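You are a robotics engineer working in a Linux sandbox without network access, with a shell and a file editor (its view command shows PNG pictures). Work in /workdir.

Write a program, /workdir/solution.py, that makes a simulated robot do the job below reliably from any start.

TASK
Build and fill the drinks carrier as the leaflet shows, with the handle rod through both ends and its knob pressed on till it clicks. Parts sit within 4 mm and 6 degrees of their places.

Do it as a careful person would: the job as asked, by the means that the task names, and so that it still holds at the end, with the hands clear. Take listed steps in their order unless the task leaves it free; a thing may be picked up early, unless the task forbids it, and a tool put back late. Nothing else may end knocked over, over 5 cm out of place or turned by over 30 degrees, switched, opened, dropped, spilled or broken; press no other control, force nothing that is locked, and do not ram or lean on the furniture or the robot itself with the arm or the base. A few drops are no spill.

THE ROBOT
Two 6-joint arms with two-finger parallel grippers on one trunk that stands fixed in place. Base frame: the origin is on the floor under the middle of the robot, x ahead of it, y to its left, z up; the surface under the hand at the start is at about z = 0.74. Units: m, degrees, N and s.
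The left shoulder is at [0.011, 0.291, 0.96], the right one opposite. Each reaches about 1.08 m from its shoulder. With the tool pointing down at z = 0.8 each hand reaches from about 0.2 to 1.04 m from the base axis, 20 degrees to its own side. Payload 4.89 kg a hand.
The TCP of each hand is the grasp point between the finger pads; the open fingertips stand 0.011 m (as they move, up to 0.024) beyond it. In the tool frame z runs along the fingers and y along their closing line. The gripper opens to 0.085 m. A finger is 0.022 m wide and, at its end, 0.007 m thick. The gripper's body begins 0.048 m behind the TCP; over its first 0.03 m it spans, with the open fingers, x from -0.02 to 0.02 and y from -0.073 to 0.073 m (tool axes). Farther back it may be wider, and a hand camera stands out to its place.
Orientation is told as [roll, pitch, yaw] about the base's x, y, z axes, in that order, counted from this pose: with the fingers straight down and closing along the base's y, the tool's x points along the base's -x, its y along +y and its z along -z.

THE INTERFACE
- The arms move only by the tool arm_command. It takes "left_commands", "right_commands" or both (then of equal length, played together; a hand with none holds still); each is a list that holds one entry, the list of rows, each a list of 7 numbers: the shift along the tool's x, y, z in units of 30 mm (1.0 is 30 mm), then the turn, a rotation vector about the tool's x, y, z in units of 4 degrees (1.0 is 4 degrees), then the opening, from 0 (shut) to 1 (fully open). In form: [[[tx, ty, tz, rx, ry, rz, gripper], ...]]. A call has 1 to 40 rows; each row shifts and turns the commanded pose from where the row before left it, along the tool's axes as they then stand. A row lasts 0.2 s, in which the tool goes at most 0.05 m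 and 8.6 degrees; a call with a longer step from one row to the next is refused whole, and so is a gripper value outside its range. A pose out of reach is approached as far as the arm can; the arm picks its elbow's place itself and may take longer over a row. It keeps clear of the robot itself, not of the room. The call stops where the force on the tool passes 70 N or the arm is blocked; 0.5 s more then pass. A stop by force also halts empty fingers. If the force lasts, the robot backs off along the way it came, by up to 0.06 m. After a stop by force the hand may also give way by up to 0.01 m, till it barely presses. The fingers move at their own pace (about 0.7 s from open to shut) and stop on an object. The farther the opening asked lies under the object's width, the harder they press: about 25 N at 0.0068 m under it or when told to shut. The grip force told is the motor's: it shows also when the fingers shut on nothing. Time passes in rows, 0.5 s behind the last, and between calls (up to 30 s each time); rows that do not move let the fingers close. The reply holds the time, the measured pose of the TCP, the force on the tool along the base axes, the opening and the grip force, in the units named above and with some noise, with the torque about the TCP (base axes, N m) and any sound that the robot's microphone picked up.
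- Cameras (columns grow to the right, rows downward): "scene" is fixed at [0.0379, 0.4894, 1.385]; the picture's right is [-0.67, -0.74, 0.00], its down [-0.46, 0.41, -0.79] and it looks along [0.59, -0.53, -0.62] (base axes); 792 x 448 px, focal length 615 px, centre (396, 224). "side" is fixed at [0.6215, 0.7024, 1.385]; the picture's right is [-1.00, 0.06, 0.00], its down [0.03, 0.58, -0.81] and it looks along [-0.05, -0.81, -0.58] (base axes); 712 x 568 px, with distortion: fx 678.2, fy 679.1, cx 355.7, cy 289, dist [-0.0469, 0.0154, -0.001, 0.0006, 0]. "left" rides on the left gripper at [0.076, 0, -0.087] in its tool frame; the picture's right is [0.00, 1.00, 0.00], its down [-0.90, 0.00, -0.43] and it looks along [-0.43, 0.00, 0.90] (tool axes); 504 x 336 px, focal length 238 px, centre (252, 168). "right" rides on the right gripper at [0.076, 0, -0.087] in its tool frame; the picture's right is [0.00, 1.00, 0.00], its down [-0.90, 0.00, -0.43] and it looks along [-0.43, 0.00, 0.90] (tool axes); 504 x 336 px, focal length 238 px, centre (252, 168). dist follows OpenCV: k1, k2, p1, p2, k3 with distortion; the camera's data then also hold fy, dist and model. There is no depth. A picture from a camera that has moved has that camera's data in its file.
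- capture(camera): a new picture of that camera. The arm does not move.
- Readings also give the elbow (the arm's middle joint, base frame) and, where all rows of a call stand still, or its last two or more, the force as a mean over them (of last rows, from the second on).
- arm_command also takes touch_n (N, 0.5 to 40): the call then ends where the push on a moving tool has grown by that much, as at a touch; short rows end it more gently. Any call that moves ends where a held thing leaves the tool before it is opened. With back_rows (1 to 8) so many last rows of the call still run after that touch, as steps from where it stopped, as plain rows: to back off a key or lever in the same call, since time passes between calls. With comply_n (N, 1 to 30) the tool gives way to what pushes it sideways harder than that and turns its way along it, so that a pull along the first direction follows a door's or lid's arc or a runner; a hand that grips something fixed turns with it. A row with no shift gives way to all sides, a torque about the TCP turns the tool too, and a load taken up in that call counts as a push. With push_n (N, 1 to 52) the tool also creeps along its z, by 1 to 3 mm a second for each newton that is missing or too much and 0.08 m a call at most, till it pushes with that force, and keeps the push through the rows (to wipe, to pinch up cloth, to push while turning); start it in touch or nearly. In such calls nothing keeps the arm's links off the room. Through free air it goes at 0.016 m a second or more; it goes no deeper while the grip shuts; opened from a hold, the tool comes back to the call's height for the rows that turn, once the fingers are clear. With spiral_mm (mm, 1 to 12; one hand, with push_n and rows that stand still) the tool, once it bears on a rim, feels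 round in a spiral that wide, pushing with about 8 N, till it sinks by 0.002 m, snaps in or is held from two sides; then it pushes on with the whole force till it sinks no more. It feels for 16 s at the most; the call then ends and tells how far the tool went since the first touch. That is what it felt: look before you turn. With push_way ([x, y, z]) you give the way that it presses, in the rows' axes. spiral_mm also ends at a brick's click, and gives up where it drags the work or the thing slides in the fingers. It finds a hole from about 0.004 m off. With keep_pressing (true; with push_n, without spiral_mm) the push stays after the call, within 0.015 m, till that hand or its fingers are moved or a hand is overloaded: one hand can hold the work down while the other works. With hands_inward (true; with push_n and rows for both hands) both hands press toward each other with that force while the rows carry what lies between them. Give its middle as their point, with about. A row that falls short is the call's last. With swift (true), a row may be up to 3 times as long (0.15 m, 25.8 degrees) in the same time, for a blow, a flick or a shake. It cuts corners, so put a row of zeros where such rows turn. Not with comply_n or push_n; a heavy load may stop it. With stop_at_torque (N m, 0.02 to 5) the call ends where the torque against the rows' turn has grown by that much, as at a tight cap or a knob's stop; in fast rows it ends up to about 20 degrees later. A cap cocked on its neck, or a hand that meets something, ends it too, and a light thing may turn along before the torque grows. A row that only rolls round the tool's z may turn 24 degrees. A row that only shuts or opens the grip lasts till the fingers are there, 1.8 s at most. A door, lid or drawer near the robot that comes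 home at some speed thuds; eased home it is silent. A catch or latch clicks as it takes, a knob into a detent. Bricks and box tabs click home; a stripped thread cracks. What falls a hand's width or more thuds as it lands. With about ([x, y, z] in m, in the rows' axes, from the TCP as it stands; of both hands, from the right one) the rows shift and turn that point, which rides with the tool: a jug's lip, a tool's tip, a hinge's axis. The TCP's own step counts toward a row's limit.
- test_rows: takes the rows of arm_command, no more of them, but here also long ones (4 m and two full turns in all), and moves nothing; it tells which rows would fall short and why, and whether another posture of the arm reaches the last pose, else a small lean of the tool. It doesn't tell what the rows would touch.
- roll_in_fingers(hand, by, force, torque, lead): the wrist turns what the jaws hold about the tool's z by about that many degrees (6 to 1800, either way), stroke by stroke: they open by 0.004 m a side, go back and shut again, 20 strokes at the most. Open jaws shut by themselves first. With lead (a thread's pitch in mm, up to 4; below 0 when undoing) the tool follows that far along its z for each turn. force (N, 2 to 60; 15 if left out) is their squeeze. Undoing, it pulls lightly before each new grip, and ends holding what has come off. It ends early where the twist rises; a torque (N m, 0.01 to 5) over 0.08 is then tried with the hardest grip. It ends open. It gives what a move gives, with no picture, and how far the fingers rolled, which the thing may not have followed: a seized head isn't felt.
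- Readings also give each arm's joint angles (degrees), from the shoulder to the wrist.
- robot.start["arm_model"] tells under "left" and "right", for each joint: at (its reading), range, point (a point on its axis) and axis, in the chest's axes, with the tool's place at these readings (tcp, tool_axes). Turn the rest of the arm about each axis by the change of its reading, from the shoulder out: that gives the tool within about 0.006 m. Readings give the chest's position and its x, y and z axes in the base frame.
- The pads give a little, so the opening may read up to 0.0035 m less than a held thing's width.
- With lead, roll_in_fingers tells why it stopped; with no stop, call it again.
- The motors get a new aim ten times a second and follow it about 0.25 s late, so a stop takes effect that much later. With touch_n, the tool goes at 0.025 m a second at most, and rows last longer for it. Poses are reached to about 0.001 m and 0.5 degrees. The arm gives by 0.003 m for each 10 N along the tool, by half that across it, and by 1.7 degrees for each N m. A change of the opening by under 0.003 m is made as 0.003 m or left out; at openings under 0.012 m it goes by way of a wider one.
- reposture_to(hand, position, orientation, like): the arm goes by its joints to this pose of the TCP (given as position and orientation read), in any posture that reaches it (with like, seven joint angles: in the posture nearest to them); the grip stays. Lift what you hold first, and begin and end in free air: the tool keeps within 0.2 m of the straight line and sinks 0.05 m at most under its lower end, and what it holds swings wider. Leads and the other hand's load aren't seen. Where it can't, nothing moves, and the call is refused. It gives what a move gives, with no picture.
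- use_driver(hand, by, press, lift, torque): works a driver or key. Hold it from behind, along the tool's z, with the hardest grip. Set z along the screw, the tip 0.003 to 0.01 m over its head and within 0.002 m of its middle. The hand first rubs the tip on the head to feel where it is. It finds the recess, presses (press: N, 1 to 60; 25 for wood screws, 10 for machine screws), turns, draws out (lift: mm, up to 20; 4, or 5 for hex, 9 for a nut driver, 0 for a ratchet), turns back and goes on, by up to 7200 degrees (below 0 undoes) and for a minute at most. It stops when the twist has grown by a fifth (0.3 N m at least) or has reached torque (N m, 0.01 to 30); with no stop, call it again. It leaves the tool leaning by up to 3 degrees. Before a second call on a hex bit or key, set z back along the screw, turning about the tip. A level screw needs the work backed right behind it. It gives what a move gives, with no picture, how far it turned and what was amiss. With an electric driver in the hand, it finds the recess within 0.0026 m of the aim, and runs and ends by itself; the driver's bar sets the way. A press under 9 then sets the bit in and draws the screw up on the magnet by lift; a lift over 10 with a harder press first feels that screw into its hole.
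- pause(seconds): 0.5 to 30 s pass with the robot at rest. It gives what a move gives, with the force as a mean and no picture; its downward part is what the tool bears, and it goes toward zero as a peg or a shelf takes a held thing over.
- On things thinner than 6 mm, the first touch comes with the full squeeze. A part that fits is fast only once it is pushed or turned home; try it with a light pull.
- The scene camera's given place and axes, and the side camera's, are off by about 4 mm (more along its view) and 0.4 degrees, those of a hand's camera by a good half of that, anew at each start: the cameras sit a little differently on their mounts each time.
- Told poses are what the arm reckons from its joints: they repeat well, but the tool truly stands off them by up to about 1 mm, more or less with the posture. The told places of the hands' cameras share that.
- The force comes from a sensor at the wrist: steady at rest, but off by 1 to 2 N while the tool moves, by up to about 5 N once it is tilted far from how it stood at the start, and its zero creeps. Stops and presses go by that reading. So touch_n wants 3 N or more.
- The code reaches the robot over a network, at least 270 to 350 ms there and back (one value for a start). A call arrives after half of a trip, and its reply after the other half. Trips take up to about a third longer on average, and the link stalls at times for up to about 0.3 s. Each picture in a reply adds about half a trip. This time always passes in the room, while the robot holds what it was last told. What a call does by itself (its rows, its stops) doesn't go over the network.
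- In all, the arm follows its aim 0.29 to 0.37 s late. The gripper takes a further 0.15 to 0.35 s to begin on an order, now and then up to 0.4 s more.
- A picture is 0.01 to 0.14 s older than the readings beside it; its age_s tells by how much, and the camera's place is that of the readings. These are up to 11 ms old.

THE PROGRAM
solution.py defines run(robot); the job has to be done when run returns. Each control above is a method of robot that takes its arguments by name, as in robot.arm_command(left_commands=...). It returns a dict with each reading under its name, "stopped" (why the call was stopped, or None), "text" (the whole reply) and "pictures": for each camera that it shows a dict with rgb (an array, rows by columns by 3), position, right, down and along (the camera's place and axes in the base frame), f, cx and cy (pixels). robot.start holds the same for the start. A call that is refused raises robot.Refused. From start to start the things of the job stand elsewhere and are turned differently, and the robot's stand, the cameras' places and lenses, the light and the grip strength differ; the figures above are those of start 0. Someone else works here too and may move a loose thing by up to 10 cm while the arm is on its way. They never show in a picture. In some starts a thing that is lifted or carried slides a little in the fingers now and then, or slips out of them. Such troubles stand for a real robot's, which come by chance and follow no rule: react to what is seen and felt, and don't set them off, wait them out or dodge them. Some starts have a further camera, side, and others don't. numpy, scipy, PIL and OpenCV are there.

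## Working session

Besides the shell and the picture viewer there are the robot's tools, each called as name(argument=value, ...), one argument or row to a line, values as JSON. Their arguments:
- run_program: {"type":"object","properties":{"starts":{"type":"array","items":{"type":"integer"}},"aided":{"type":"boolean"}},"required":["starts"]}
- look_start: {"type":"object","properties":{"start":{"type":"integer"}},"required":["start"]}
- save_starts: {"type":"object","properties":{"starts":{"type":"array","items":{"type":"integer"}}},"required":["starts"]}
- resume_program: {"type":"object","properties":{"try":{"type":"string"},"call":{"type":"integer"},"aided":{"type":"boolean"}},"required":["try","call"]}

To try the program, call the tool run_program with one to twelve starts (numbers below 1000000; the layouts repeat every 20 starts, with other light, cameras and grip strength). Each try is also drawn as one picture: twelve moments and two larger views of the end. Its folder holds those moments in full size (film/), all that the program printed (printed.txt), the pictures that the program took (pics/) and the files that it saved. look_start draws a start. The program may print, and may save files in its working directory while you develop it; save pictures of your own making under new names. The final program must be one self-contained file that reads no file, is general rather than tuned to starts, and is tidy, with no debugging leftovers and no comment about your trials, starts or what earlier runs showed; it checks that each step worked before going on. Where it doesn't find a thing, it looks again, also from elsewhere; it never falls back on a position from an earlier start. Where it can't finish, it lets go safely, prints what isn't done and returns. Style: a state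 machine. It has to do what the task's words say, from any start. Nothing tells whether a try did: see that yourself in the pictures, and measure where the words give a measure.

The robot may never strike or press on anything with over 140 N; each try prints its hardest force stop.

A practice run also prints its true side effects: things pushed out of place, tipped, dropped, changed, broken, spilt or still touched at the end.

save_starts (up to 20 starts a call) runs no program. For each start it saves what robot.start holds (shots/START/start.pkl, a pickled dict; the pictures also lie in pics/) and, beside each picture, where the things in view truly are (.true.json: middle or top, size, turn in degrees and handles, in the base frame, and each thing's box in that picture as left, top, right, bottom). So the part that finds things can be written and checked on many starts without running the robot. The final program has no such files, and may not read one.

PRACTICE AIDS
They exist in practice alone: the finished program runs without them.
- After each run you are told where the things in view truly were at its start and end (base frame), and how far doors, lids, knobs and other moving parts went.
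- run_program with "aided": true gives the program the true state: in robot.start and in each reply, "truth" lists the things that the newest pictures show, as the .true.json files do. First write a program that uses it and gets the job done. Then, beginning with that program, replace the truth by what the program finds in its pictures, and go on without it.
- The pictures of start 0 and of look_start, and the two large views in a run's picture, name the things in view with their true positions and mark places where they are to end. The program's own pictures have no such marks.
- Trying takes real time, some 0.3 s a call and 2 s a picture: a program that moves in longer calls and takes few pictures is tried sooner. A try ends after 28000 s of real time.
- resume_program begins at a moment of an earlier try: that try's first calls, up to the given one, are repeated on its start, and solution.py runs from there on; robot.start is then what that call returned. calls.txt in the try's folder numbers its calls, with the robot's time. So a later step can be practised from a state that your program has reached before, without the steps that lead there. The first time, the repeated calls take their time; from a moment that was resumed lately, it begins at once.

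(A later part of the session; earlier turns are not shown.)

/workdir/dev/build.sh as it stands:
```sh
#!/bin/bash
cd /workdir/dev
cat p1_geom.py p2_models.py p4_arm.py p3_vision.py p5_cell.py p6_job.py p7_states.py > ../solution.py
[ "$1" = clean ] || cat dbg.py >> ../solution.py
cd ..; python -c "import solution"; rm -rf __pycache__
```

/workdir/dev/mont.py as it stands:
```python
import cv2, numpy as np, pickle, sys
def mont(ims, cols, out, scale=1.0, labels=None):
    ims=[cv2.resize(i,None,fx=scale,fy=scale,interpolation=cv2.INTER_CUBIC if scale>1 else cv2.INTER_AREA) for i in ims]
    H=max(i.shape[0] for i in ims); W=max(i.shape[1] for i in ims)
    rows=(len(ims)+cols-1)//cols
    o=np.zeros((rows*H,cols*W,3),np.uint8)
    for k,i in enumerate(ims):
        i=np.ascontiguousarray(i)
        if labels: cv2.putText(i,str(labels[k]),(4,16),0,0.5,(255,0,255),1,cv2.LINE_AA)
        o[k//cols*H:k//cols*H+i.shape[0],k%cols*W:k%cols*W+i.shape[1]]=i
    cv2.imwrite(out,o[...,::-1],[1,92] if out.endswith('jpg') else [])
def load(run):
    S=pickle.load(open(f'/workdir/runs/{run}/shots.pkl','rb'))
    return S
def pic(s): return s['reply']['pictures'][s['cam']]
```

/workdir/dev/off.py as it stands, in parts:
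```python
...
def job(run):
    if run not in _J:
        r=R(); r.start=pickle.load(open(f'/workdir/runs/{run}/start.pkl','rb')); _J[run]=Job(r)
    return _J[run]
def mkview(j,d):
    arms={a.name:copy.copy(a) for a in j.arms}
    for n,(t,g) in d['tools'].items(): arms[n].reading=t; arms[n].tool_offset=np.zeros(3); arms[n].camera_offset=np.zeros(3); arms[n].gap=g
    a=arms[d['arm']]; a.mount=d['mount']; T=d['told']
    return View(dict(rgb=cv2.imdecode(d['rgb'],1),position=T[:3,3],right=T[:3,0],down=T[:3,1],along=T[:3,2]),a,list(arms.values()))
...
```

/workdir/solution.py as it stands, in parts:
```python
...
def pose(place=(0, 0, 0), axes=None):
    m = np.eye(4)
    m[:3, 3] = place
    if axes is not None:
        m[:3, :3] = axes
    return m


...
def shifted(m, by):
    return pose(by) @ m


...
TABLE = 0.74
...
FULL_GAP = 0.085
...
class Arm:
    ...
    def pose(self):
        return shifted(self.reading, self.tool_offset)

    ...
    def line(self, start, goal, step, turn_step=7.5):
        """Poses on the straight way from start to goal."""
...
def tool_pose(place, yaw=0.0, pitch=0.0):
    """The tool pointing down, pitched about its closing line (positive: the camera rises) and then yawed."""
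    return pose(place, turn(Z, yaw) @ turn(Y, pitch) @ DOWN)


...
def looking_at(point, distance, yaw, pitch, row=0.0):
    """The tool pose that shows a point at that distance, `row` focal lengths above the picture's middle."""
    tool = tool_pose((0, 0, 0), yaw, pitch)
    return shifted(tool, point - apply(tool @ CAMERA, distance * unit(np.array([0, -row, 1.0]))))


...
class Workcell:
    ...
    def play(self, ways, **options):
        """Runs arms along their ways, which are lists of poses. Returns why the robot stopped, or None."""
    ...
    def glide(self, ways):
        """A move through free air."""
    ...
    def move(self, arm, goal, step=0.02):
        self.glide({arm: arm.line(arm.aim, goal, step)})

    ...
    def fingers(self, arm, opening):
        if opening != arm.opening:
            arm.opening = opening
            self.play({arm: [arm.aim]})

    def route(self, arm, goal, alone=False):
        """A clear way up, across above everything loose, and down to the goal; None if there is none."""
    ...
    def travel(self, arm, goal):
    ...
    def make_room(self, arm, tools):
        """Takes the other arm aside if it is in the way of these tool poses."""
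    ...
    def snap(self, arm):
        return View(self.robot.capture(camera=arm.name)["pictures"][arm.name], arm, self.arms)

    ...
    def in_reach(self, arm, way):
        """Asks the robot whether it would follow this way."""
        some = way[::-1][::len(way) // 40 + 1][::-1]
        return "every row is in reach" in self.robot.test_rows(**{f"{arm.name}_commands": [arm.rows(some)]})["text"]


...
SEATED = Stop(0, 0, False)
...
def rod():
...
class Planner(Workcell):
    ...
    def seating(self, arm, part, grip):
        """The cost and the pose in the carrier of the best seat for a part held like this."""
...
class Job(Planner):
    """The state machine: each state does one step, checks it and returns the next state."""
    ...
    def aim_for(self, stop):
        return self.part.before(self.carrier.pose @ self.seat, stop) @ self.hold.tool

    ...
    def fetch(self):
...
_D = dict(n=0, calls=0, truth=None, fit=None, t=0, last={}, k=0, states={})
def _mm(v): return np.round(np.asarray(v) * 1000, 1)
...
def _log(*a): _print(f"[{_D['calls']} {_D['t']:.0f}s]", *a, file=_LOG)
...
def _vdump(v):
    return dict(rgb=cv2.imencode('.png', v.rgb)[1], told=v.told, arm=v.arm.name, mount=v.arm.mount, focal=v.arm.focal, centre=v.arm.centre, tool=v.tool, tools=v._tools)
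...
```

View /workdir/tmp/a.jpg

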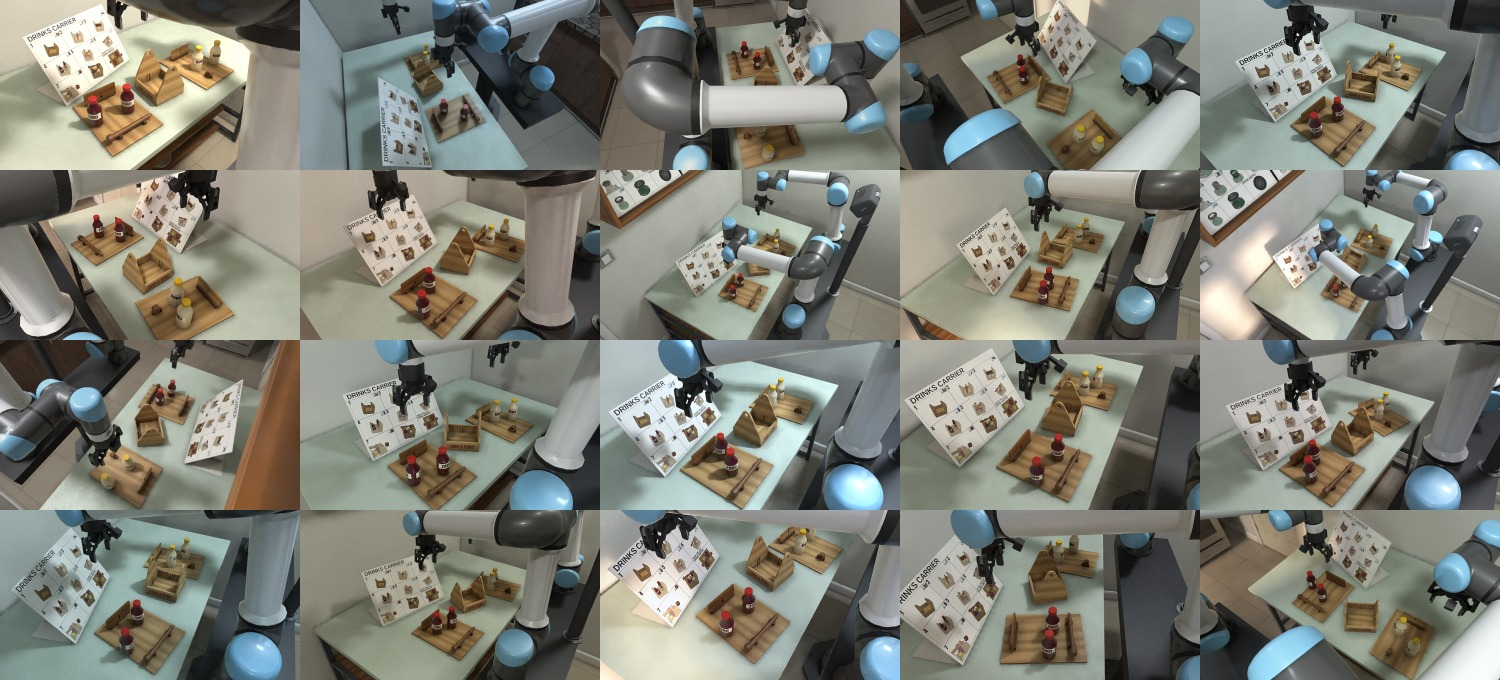

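```bash
cd /workdir/dev; grep -h "left the tool" ../runs/*/log.txt ../runs/*/printed.txt | cut -c1-140
cat > drops.py <<'E'

# ================================================================ dataset of dropped parts (development only)
def _let_go(j, arm, way):
    """Follows the way and opens the fingers in its last rows."""
    arm.held = None
    rows = []
    n = len(way)
    for first in range(0, max(0, n - 3), 40):
        j.play({arm: way[first:min(first + 40, n - 3)]})
    arm.opening = min(FULL_GAP, j.hold.width + 0.012)
    j.play({arm: way[-3:] + way[-1:] * 2})
    j.fingers(arm, 0)
def _drop_run(r):
    j = Job(r); _D['job'] = j; rng = np.random.default_rng(); out = []
    st = j.survey
    while st != j.choose: st = st()
    keep = int(rng.choice([0, 0, 2, 2, 6]))
    for k, part in enumerate(j.parts):
        j.part = part
        try:
            if k < keep:
                st = j.fetch
                while st != j.choose: st = st()
                continue
            if part is j.knob and j.rod.seat is None: j.rod.seat = j.rod.seats[0]
            j.fetch(); arm = j.arm; home = part.pose
            j.seat = j.seating(arm, part, j.hold)[1]
            tools = [j.aim_for(s) for s in part.stops + [SEATED]]; j.make_room(arm, tools)
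            way = j.route(arm, tools[0])
            n = int(rng.integers(1, 6)) if rng.random() < .45 else int(rng.integers(5, len(way) + 1))
            _let_go(j, arm, way[:n]); at = arm.pose
            part.pose = None
            j.move(arm, shifted(arm.pose, Z * max(0.02, 1.05 - arm.pose[2, 3])))
            views = []; truth = []
            for x, y, pitch in ((0.52, 0.22, 25), (0.45, 0.2, -5)):
                for a in j.arms:
                    j.fingers(a, FULL_GAP); j.travel(a, tool_pose((x, y * a.side, 1.2), 0, pitch))
                for a in j.arms: views.append(j.snap(a)); truth += _D['truth']
            for yaw in (-70, 70, 0):
                way = j.route(arm, looking_at(np.append(at[:2, 3], TABLE), .36, yaw, 5, .1))
                if way and j.in_reach(arm, way):
                    j.glide({arm: way}); views.append(j.snap(arm)); truth += _D['truth']
            ts = {tuple(t['centre']): t for t in truth if t['name'].endswith(part.name)}
            _log('DROP', part.name, n, _mm(at[:3, 3]), [(t['centre'], t['tilt']) for t in ts.values()])
            out.append(dict(i=j.bodies.index(part), at=at, home=home, n=n, views=[_vdump(v) for v in views], truth=list({(t['name'], *t['centre']): t for t in truth}.values()), poses=[b.pose for b in j.bodies]))
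            pickle.dump(out, open('drops.pkl', 'wb'))
        except Trouble as e:
            _log('PRINT', e); part.pose = None
            for a in j.arms:
                a.held = None; j.fingers(a, min(FULL_GAP, a.gap + .012)); j.play({a: a.line(a.aim, shifted(a.pose, Z * max(0.02, 1.1 - a.pose[2, 3])), .02)})
_run = _drop_run
E
./build.sh; cat drops.py >> ../solution.py; rm -f ../log.txt
```

```text
[43 98s]   move right {} F [-0.5, -0.1, -0.5] gap 0.0 stopped in row 7 (right hand): the held thing left the tool; the commanded pose is now
[58 130s]   move right {} F [-0.3, 0.7, -0.2] gap 0.0 heard: thud | stopped in row 15 (right hand): the held thing left the tool; the comman
[110 257s]   move left {} F [0.0, 0.5, -0.8] gap 0.0 stopped in row 7 (left hand): the held thing left the tool
[45 106s]   move right {} F [0.1, -0.2, -0.1] gap 0.0 stopped in row 5 (right hand): the held thing left the tool
[224 486s]   move right {} F [0.1, -0.2, 0.0] gap 0.0 stopped in row 7 (right hand): the held thing left the tool
[44 108s]   move right {} F [0.4, 0.1, -0.3] gap 0.0 right joints allow a turn about the tool's z of: [260.0, -80.0] | stopped in row 5 (rig
```

run_program(
  starts=[1,3,7,8,13,16],
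  aided=true,
)

```text
start 1: the program ran to its end; ended at 604 s after 300 calls; force stops 0; side effects: none; picture: runs/014_start1/film.png
truly, at the start (base frame, m): drinks carrier middle [0.546, 0.021, 0.824], turned 98.0 degrees; short divider middle [0.592, -0.205, 0.779], turned -87.0 degrees; long divider middle [0.595, 0.31, 0.779], turned -90.0 degrees; zobo bottle middle [0.441, 0.345, 0.81], turned 84.0 degrees; zobo bottle middle [0.533, 0.261, 0.81], turned 115.0 degrees; kunu bottle middle [0.489, -0.162, 0.81], turned -87.0 degrees; kunu bottle middle [0.455, -0.239, 0.81], turned -179.0 degrees; handle rod middle [0.384, 0.311, 0.771], turned 0.0 degrees; end knob middle [0.378, -0.186, 0.771], turned 3.0 degrees; handle board middle [0.485, 0.31, 0.754], turned -90.0 degrees; knob board middle [0.482, -0.211, 0.753], turned -87.0 degrees; carrier leaflet middle [0.777, 0.296, 0.873], turned -97.0 degrees
truly, at the end (base frame, m): drinks carrier middle [0.546, 0.024, 0.824], turned 99.0 degrees; short divider middle [0.546, 0.024, 0.778], turned -171.0 degrees; long divider middle [0.546, 0.025, 0.778], turned -81.0 degrees; zobo bottle middle [0.441, 0.344, 0.81], turned 79.0 degrees; zobo bottle middle [0.521, 0.174, 0.801], turned 86.0 degrees; kunu bottle middle [0.574, -0.099, 0.775], turned -56.0 degrees; kunu bottle middle [0.455, -0.24, 0.81], turned -178.0 degrees; handle rod middle [0.403, 0.342, 0.76], turned 154.0 degrees; end knob middle [0.51, -0.08, 0.751], turned -14.0 degrees; knob board middle [0.481, -0.211, 0.753], turned -87.0 degrees
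the short divider stuck 38 mm short of its seat

start 3: the program ran to its end; ended at 48 s after 21 calls; force stops 0; side effects: none; picture: runs/014_start3/film.png
truly, at the start (base frame, m): drinks carrier middle [0.565, 0.03, 0.824], turned 120.0 degrees; short divider middle [0.633, -0.245, 0.779], turned -93.0 degrees; long divider middle [0.615, 0.268, 0.779], turned -96.0 degrees; zobo bottle middle [0.552, 0.308, 0.81], turned -18.0 degrees; zobo bottle middle [0.511, 0.231, 0.81], turned -96.0 degrees; kunu bottle middle [0.506, -0.202, 0.81], turned 175.0 degrees; kunu bottle middle [0.53, -0.288, 0.81], turned -93.0 degrees; handle rod middle [0.405, 0.291, 0.771], turned -6.0 degrees; end knob middle [0.423, -0.203, 0.771], turned -3.0 degrees; handle board middle [0.506, 0.279, 0.754], turned -96.0 degrees; knob board middle [0.523, -0.239, 0.753], turned -93.0 degrees; carrier leaflet middle [0.833, 0.249, 0.873], turned -106.0 degrees
truly, at the end (base frame, m): drinks carrier middle [0.504, 0.032, 0.824], turned 113.0 degrees; short divider middle [0.633, -0.245, 0.779], turned -93.0 degrees; long divider middle [0.615, 0.268, 0.779], turned -96.0 degrees; zobo bottle middle [0.552, 0.308, 0.81], turned -18.0 degrees; zobo bottle middle [0.511, 0.231, 0.81], turned -96.0 degrees; kunu bottle middle [0.506, -0.202, 0.81], turned 175.0 degrees; kunu bottle middle [0.53, -0.288, 0.81], turned -93.0 degrees; handle rod middle [0.405, 0.291, 0.771], turned -6.0 degrees; end knob middle [0.423, -0.203, 0.771], turned -3.0 degrees; carrier leaflet middle [0.833, 0.249, 0.873], turned -106.0 degrees; handle board middle [0.506, 0.279, 0.754], turned -96.0 degrees; knob board middle [0.523, -0.239, 0.753], turned -93.0 degrees
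CRASH

start 7: the program ran to its end; ended at 561 s after 299 calls; force stops 0; side effects: tote knob on the floor; tote zobo1 was dropped, not set down; tote kunu1 was dropped, not set down; tote zobo0 was dropped, not set down; picture: runs/014_start7/film.png
truly, at the start (base frame, m): drinks carrier middle [0.48, 0.031, 0.824], turned -144.0 degrees; short divider middle [0.579, -0.246, 0.779], turned -96.0 degrees; long divider middle [0.583, 0.283, 0.779], turned -87.0 degrees; zobo bottle middle [0.514, 0.35, 0.81], turned -9.0 degrees; zobo bottle middle [0.52, 0.237, 0.81], turned 114.0 degrees; kunu bottle middle [0.447, -0.196, 0.81], turned -153.0 degrees; kunu bottle middle [0.492, -0.32, 0.81], turned -120.0 degrees; handle rod middle [0.373, 0.272, 0.771], turned 3.0 degrees; end knob middle [0.371, -0.195, 0.771], turned -5.0 degrees; handle board middle [0.474, 0.276, 0.754], turned -87.0 degrees; carrier leaflet middle [0.789, 0.252, 0.873], turned -103.0 degrees; knob board middle [0.47, -0.235, 0.753], turned -96.0 degrees
truly, at the end (base frame, m): drinks carrier middle [0.478, 0.029, 0.824], turned -142.0 degrees; short divider middle [0.614, -0.03, 0.743], turned -157.0 degrees; long divider middle [0.556, 0.295, 0.761], turned -87.0 degrees; zobo bottle middle [0.455, -0.005, 0.789], turned -163.0 degrees; zobo bottle middle [0.571, 0.087, 0.766], turned -149.0 degrees; kunu bottle middle [0.451, -0.198, 0.81], turned -151.0 degrees; kunu bottle middle [0.519, -0.224, 0.775], turned -174.0 degrees; handle rod middle [0.374, 0.281, 0.771], turned -177.0 degrees; end knob middle [0.309, -0.603, 0.014], turned -39.0 degrees; knob board middle [0.47, -0.235, 0.753], turned -96.0 degrees; handle board middle [0.474, 0.276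, 0.754], turned -87.0 degrees

start 8: the program ran to its end; ended at 507 s after 268 calls; force stops 0; side effects: none; picture: runs/014_start8/film.png
truly, at the start (base frame, m): drinks carrier middle [0.544, 0.008, 0.824], turned 0.0 degrees; short divider middle [0.611, -0.247, 0.779], turned -87.0 degrees; long divider middle [0.588, 0.277, 0.779], turned -81.0 degrees; zobo bottle middle [0.447, 0.344, 0.81], turned 177.0 degrees; zobo bottle middle [0.466, 0.25, 0.81], turned -37.0 degrees; kunu bottle middle [0.487, -0.206, 0.81], turned -140.0 degrees; kunu bottle middle [0.478, -0.315, 0.81], turned 29.0 degrees; handle rod middle [0.38, 0.243, 0.771], turned 9.0 degrees; end knob middle [0.397, -0.229, 0.771], turned 4.0 degrees; handle board middle [0.48, 0.259, 0.754], turned -81.0 degrees; knob board middle [0.501, -0.254, 0.753], turned -87.0 degrees; carrier leaflet middle [0.798, 0.219, 0.873], turned -85.0 degrees
truly, at the end (base frame, m): drinks carrier middle [0.544, 0.009, 0.824], turned 1.0 degrees; short divider middle [0.596, -0.169, 0.766], turned -82.0 degrees; long divider middle [0.553, 0.119, 0.743], turned 1.0 degrees; zobo bottle middle [0.523, 0.529, 0.766], turned -78.0 degrees; zobo bottle middle [0.429, 0.294, 0.775], turned -165.0 degrees; kunu bottle middle [0.492, -0.205, 0.81], turned -138.0 degrees; kunu bottle middle [0.543, -0.275, 0.774], turned 147.0 degrees; handle rod middle [0.391, 0.247, 0.766], turned 71.0 degrees; end knob middle [0.533, -0.18, 0.763], turned -37.0 degrees; knob board middle [0.501, -0.254, 0.753], turned -87.0 degrees; handle board middle [0.479, 0.259, 0.754], turned -81.0 degrees; carrier leaflet middle [0.798, 0.219, 0.873], turned -85.0 degrees

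start 13: the program ran to its end; ended at 489 s after 250 calls; force stops 0; side effects: none; picture: runs/014_start13/film.png
truly, at the start (base frame, m): drinks carrier middle [0.568, 0.066, 0.824], turned 98.0 degrees; short divider middle [0.67, -0.188, 0.779], turned -88.0 degrees; long divider middle [0.648, 0.302, 0.779], turned -92.0 degrees; zobo bottle middle [0.523, 0.394, 0.81], turned 177.0 degrees; zobo bottle middle [0.502, 0.27, 0.81], turned -158.0 degrees; kunu bottle middle [0.555, -0.161, 0.81], turned -154.0 degrees; kunu bottle middle [0.512, -0.247, 0.81], turned -60.0 degrees; handle rod middle [0.437, 0.309, 0.771], turned -2.0 degrees; end knob middle [0.456, -0.166, 0.771], turned 3.0 degrees; knob board middle [0.56, -0.192, 0.753], turned -88.0 degrees; handle board middle [0.538, 0.305, 0.754], turned -92.0 degrees; carrier leaflet middle [0.891, 0.255, 0.873], turned -95.0 degrees
truly, at the end (base frame, m): drinks carrier middle [0.567, 0.066, 0.824], turned 98.0 degrees; short divider middle [0.567, 0.066, 0.778], turned -172.0 degrees; long divider middle [0.713, 0.099, 0.743], turned -111.0 degrees; zobo bottle middle [0.522, 0.394, 0.81], turned 175.0 degrees; zobo bottle middle [0.502, 0.27, 0.81], turned -154.0 degrees; kunu bottle middle [0.607, -0.101, 0.775], turned 139.0 degrees; kunu bottle middle [0.519, -0.171, 0.775], turned -1.0 degrees; handle rod middle [0.353, 0.341, 0.752], turned -113.0 degrees; end knob middle [0.457, -0.167, 0.771], turned -178.0 degrees; knob board middle [0.559, -0.192, 0.753], turned -88.0 degrees

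start 16: the program ran to its end; ended at 542 s after 295 calls; force stops 0; side effects: tote zobo1 on the floor; picture: runs/014_start16/film.png
truly, at the start (base frame, m): drinks carrier middle [0.493, -0.009, 0.824], turned 66.0 degrees; short divider middle [0.554, -0.253, 0.779], turned -83.0 degrees; long divider middle [0.546, 0.274, 0.779], turned -90.0 degrees; zobo bottle middle [0.48, 0.306, 0.81], turned -139.0 degrees; zobo bottle middle [0.446, 0.227, 0.81], turned -90.0 degrees; kunu bottle middle [0.449, -0.217, 0.81], turned -83.0 degrees; kunu bottle middle [0.462, -0.283, 0.81], turned 91.0 degrees; handle rod middle [0.335, 0.277, 0.771], turned 0.0 degrees; end knob middle [0.34, -0.249, 0.771], turned 7.0 degrees; knob board middle [0.445, -0.266, 0.753], turned -83.0 degrees; carrier leaflet middle [0.785, 0.208, 0.873], turned -103.0 degrees; handle board middle [0.436, 0.275, 0.754], turned -90.0 degrees
truly, at the end (base frame, m): drinks carrier middle [0.528, -0.016, 0.824], turned 58.0 degrees; short divider middle [0.555, -0.253, 0.779], turned -83.0 degrees; long divider middle [0.629, 0.196, 0.743], turned -91.0 degrees; zobo bottle middle [0.48, 0.306, 0.81], turned -135.0 degrees; zobo bottle middle [0.352, 0.01, 0.026], turned -97.0 degrees; kunu bottle middle [0.263, 0.038, 0.766], turned -160.0 degrees; kunu bottle middle [0.463, -0.151, 0.774], turned -175.0 degrees; handle rod middle [0.574, 0.166, 0.757], turned 142.0 degrees; end knob middle [0.344, -0.274, 0.76], turned 133.0 degrees; knob board middle [0.445, -0.266, 0.753], turned -83.0 degrees
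```

```bash
cd /workdir/dev; for d in ../runs/014_*; do echo $d; grep -h "DROP\|PRINT\|left the tool" $d/log.txt | cut -c1-200; done
```

```text
../runs/014_start1
[60 129s] PRINT the short divider stuck 38 mm short of its seat
[136 290s] DROP zobo bottle 12 [ 519.6  150.6 1050.2] [([0.441, 0.345, 0.81], 0), ([0.521, 0.174, 0.801], 0)]
[169 347s] DROP zobo bottle 4 [ 441.4  345.2 1019.6] [([0.44, 0.345, 0.81], 0), ([0.521, 0.174, 0.801], 0)]
[202 407s] DROP kunu bottle 6 [ 489.9 -162.  1048.8] [([0.578, -0.105, 0.775], 90), ([0.455, -0.239, 0.81], 0)]
[234 463s] DROP kunu bottle 1 [ 455.5 -238.1  937.2] [([0.578, -0.105, 0.775], 90), ([0.455, -0.24, 0.81], 0)]
[267 531s] DROP handle rod 5 [383.6 402.3 951.9] [([0.403, 0.342, 0.76], 92)]
[300 604s] DROP end knob 15 [563.2 -94.6 934.6] [([0.51, -0.08, 0.751], 180)]
../runs/014_start13
[78 170s]   move left {} F [0.3, 0.2, -0.4] gap 0.0 stopped in row 15 (left hand): the held thing left the tool
[78 170s] PRINT the long divider slipped out of the fingers
[114 232s] DROP zobo bottle 3 [503.2 270.7 990.7] [([0.523, 0.394, 0.81], 0), ([0.502, 0.27, 0.81], 0)]
[147 290s] DROP zobo bottle 8 [ 524.2  340.7 1048.9] [([0.522, 0.394, 0.81], 0), ([0.502, 0.27, 0.81], 0)]
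[180 346s] DROP kunu bottle 5 [ 512.7 -247.7 1047.8] [([0.607, -0.101, 0.775], 90), ([0.502, -0.17, 0.775], 90)]
[182 349s] PRINT the kunu bottle is not where it was
[217 419s] DROP handle rod 10 [530.9 349.1 950.9] [([0.353, 0.341, 0.752], 98)]
[250 488s] DROP end knob 5 [ 456.4 -169.   957.7] [([0.457, -0.167, 0.771], 90)]
../runs/014_start16
[66 125s] DROP short divider 1 [ 554.4 -252.1  864.4] [([0.555, -0.253, 0.779], 0)]
[99 184s] DROP long divider 7 [545.2 239.  991.3] [([0.629, 0.196, 0.743], 90)]
[132 240s] DROP zobo bottle 14 [ 477.2   39.8 1050.3] [([0.48, 0.306, 0.81], 0), ([0.352, 0.01, 0.026], 90)]
[164 293s] DROP zobo bottle 2 [480.2 306.7 962.8] [([0.48, 0.306, 0.81], 0), ([0.352, 0.01, 0.026], 90)]
[197 351s] DROP kunu bottle 16 [ 448.   -28.7 1052.3] [([0.263, 0.038, 0.766], 90), ([0.462, -0.283, 0.81], 0)]
[229 405s] DROP kunu bottle 8 [ 458.7 -225.8 1049.1] [([0.263, 0.038, 0.766], 90), ([0.463, -0.151, 0.774], 91)]
[262 473s] DROP handle rod 20 [606.8 251.2 902.1] [([0.574, 0.166, 0.757], 92)]
[295 542s] DROP end knob 6 [ 340.8 -250.6  958.4] [([0.344, -0.274, 0.76], 180)]
../runs/014_start3
[21 47s] PRINT CRASH Traceback (most recent call last):
../runs/014_start7
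[67 130s] DROP short divider 17 [520.8 -86.6 976.4] [([0.614, -0.03, 0.743], 90)]
[101 194s] DROP long divider 5 [581.  315.9 990.6] [([0.565, 0.296, 0.782], 42)]
[134 252s] DROP zobo bottle 17 [ 489.3   79.9 1051.7] [([0.455, -0.003, 0.789], 73), ([0.52, 0.237, 0.81], 0)]
[167 309s] DROP zobo bottle 11 [ 493.1  106.4 1050. ] [([0.455, -0.005, 0.789], 73), ([0.571, 0.087, 0.766], 90)]
[201 367s] DROP kunu bottle 4 [ 445.4 -197.1 1019.9] [([0.446, -0.198, 0.81], 0), ([0.492, -0.32, 0.81], 0)]
[235 429s] DROP kunu bottle 14 [ 515.8  -89.7 1050.8] [([0.446, -0.198, 0.81], 0), ([0.519, -0.224, 0.775], 90)]
[267 494s] DROP handle rod 2 [366.7 361.9 874.6] [([0.374, 0.281, 0.771], 90)]
[299 561s] DROP end knob 15 [382.6 -40.9 932.5] [([0.309, -0.603, 0.014], 90)]
../runs/014_start8
[66 131s] DROP short divider 12 [567.  -76.3 977.6] [([0.579, -0.171, 0.779], 0)]
[100 196s] DROP long divider 17 [538.1 118.7 992.8] [([0.553, 0.119, 0.743], 90)]
[133 253s] DROP zobo bottle 9 [ 507.4  172.7 1050. ] [([0.446, 0.354, 0.81], 0), ([0.429, 0.294, 0.775], 90)]
[166 309s] DROP zobo bottle 7 [ 456.   327.7 1048.7] [([0.523, 0.529, 0.766], 90), ([0.429, 0.294, 0.775], 90)]
[199 365s] DROP kunu bottle 4 [ 477.9 -314.5 1018.9] [([0.488, -0.206, 0.81], 0), ([0.544, -0.275, 0.774], 90)]
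[231 420s] DROP kunu bottle 1 [ 487.7 -206.3  938.2] [([0.492, -0.205, 0.81], 0), ([0.544, -0.275, 0.774], 90)]
[233 428s] PRINT the handle rod is not where it was
[268 506s] DROP end knob 13 [553.2 -91.2 959. ] [([0.533, -0.18, 0.763], 90)]
```

```bash
cd /workdir/dev; cat > dd.py <<'E'
from off import *
def drop(run,k):
    j=job(run); d=pickle.load(open(f'/workdir/runs/{run}/drops.pkl','rb'))[k]
    for b,p in zip(j.bodies,d['poses']): b.pose=p
    d['body']=j.bodies[d['i']]; d['V']=[mkview(j,v) for v in d['views']]; d['j']=j
    return d
def drops(pattern='014*'):
    for f in sorted(glob.glob(f'/workdir/runs/{pattern}/drops.pkl')):
        run=f.split('/')[-2]
        for k in range(len(pickle.load(open(f,'rb')))): yield run,k
if __name__=='__main__':
    ims=[];L=[]
    for run,k in (('014_start7',1),('014_start7',2),('014_start8',0),('014_start16',6),('014_start1',4),('014_start8',6)):
        d=drop(run,k); v=d['V'][4]; ims.append((255*(v.rgb/255.)**.75).astype(np.uint8)); L.append(d['body'].name)
    mont(ims,3,'/workdir/tmp/a.jpg',1,L)
E
python dd.py
```

```text
(no output)
```

View /workdir/tmp/a.jpg

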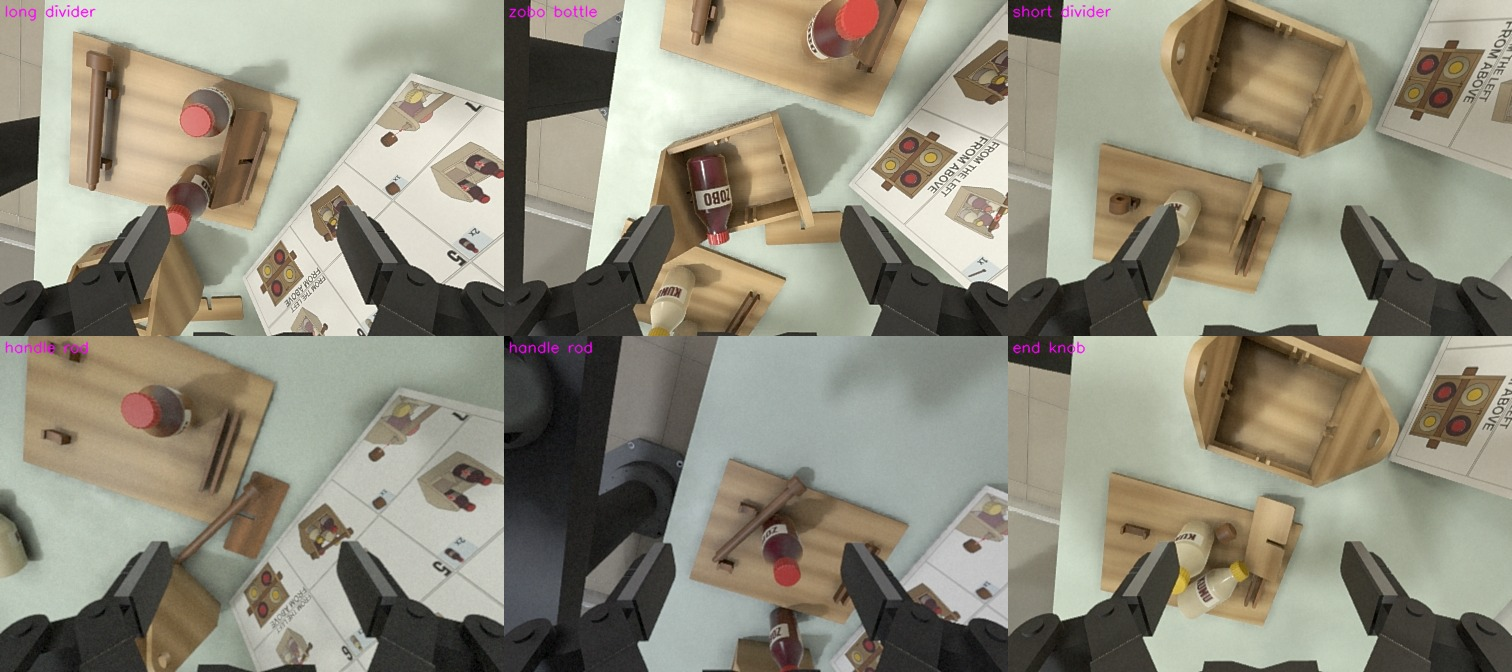

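```bash
cd /workdir/dev; sed -n '/CARRY short/,/FETCH long/p' ../runs/014_start1/log.txt | cut -c1-170 | head -32; for n in "short divider" "long divider"; do grep -h "fit#.* $n 2v" ../runs/01[34]_*/log.txt | sed 's/.*divider 2v //; s/moved.*err//; s/ tilt.*//' | tr '\n' ';' | cut -c1-1800; echo; done
```

```text
[45 95s] CARRY short divider  cpu 14
[46 101s]       truth short divider [0.545, 0.021, 0.957] yaw -172.0 tilt 0
[46 101s] ALIGN short divider 0 cpu 15
[50 107s]   fit#2 carrier 2v 0.85/730 moved [0.3 0.2 0. ] [ 0.  -0.   0.3] err [0.3 0.9 0.6] tilt 0.1/0
[50 107s]   fit#3 short divider 2v 0.72/231 moved [-0.8 -0.3  0.3] [-0.9 -0.3 -0.4] err [ 0.3 -0.1  0.9] tilt 1.1/0
[51 109s]       truth short divider [0.547, 0.021, 0.957] yaw -171.0 tilt 1
[54 119s]       truth short divider [0.547, 0.021, 0.837] yaw -171.0 tilt 1
[54 119s] ALIGN short divider 1 cpu 16
[56 119s]   fit#4 carrier 2v 0.78/490 moved [ 0.1 -0.1  0.1] [ 0. -0. -0.] err [0.4 0.9 0.7] tilt 0.1/0
[56 119s]   fit#5 short divider 2v 0.76/174 moved [-0.6 -0.1 -0.6] [-0.3  0.5  0.1] err [-0.   0.  -0.2] tilt 0.5/1
[59 125s]       truth short divider [0.547, 0.023, 0.838] yaw -171.0 tilt 2
[59 125s] INSERT short divider  cpu 16
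[60 129s]       truth short divider [0.548, 0.022, 0.816] yaw -171.0 tilt 2
[60 129s]   move right {'touch_n': 4} F [0.5, -0.2, 0.1] gap 0.0059 stopped in row 13 (right hand): the force on the tool changed by as much as was asked
[60 129s] RETREAT short divider  cpu 17
[60 129s] PRINT the short divider stuck 38 mm short of its seat
[61 131s] ALIGN short divider 1 cpu 17
[63 131s]   fit#6 carrier 2v 0.78/493 moved [ 0.9 -0.3  0.1] [-0.   0.   0.4] err [0.6 0.9 0.8] tilt 0.1/0
[63 131s]   fit#7 short divider 2v 0.74/176 moved [0.1 0.1 0. ] [-0.2  0.   0.1] err [-0.3 -0.2  0.5] tilt 0.1/1
[64 134s] INSERT short divider  cpu 17
[65 142s]       truth drinks carrier [0.546, 0.025, 0.824] yaw 99.0 tilt 0
[65 142s]       truth short divider [0.547, 0.025, 0.778] yaw -171.0 tilt 1
[65 142s] RELEASE short divider  cpu 17
[69 149s]   fit#8 carrier 1v 0.87/546 moved [ 2.5 -0.3 -0.2] [-0.   0.1  0.1] err [0.5 0.4 0.7] tilt 0.0/0
[69 149s]   fit#9 short divider 1v 0.89/150 moved [-1.8  0.3  0. ] [-0.3 -0.2 -0.3] err [-2.4  0.5  0.1] tilt 0.4/0
[69 149s] FETCH long divider  cpu 18
0.88/352  [-0.6  0.2  0.7];0.70/240  [-0.1 -0.8  0.3];0.74/239  [ 0.2 -1.5  0.3];0.73/184  [ 0.6 -1.   0.1];0.80/324  [ 0.8 -1.1 -0.9];0.77/209  [0.9 0.2 1.5];0.78/207  [0.5 0.1 0.7];0.86/319  [-1.1 -1.4  0.2];0.78/217  [ 0.  -0.4  1.8];0.71/166  [-0.1 -0.7  1.7];0.86/394  [ 0.4 -0.2  0.5];0.80/196  [0.1 0.4 1. ];0.81/210  [-0.8  0.3  1.2];0.86/333  [ 0.1  2.2 -0. ];0.81/205  [ 0.7  1.6 -0.1];0.77/179  [ 0.2  1.5 -0.7];0.88/312  [-1.2  0.2 -0.5];0.80/206  [-0.8  0.9  0.2];0.82/190  [-1.1  1.1 -0.3];0.83/317  [-0.5  0.6  0.7];0.72/231  [ 0.3 -0.1  0.9];0.76/174  [-0.   0.  -0.2];0.74/176  [-0.3 -0.2  0.5];0.87/348  [0.3 1.5 0.3];0.79/214  [1.4 0.4 1.3];0.74/147  [ 1.1 -0.4 -0.5];0.83/325  [ 0.7  0.7 -0.2];0.90/317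  [ 0.3 -0.8  0.5];0.92/323  [0.5 0.5 0.7];

0.78/259  [-0.  -1.4  1.1];0.76/232  [ 0.1 -0.3  1. ];0.78/234  [ 0.3 -0.4  0.7];0.76/269  [ 1.7 -7.9 -0.5];0.71/183  [0.6 0.9 0. ];0.72/237  [0.3 1.3 0.5];0.80/196  [ 0.8  3.5 -0.4];0.84/277  [ 0.3 -8.5 -0.8];0.84/209  [ 0.1 -1.2  1.2];0.87/209  [-0.7 -1.3  1.6];0.90/186  [ 0.1 -1.1  0.6];0.88/278  [ 0.2 -0.9 -0.2];0.81/235  [-0.  -0.8  0.4];0.66/235  [-0.2 -0.4  0.3];0.88/270  [ 0.1  0.7 -0.3];0.79/234  [0.2 1.  0.3];0.78/211  [ 0.7  1.1 -0.2];0.81/272  [-0.9 -0.7  0.1];0.77/236  [-0.2  1.1  1.4];0.75/211  [-0.4  1.   0.3];0.87/275  [0.4 0.2 0.3];0.78/233  [0.9 0.5 1.1];0.67/225  [-0.5  0.6  0.6];0.82/264  [ 0.6 -0.5  0.4];0.80/270  [ 0.3  8.8 -0.1];0.82/257  [-0.  -3.6  0.8];0.85/264  [ 0.  -1.5 -0.6];
```

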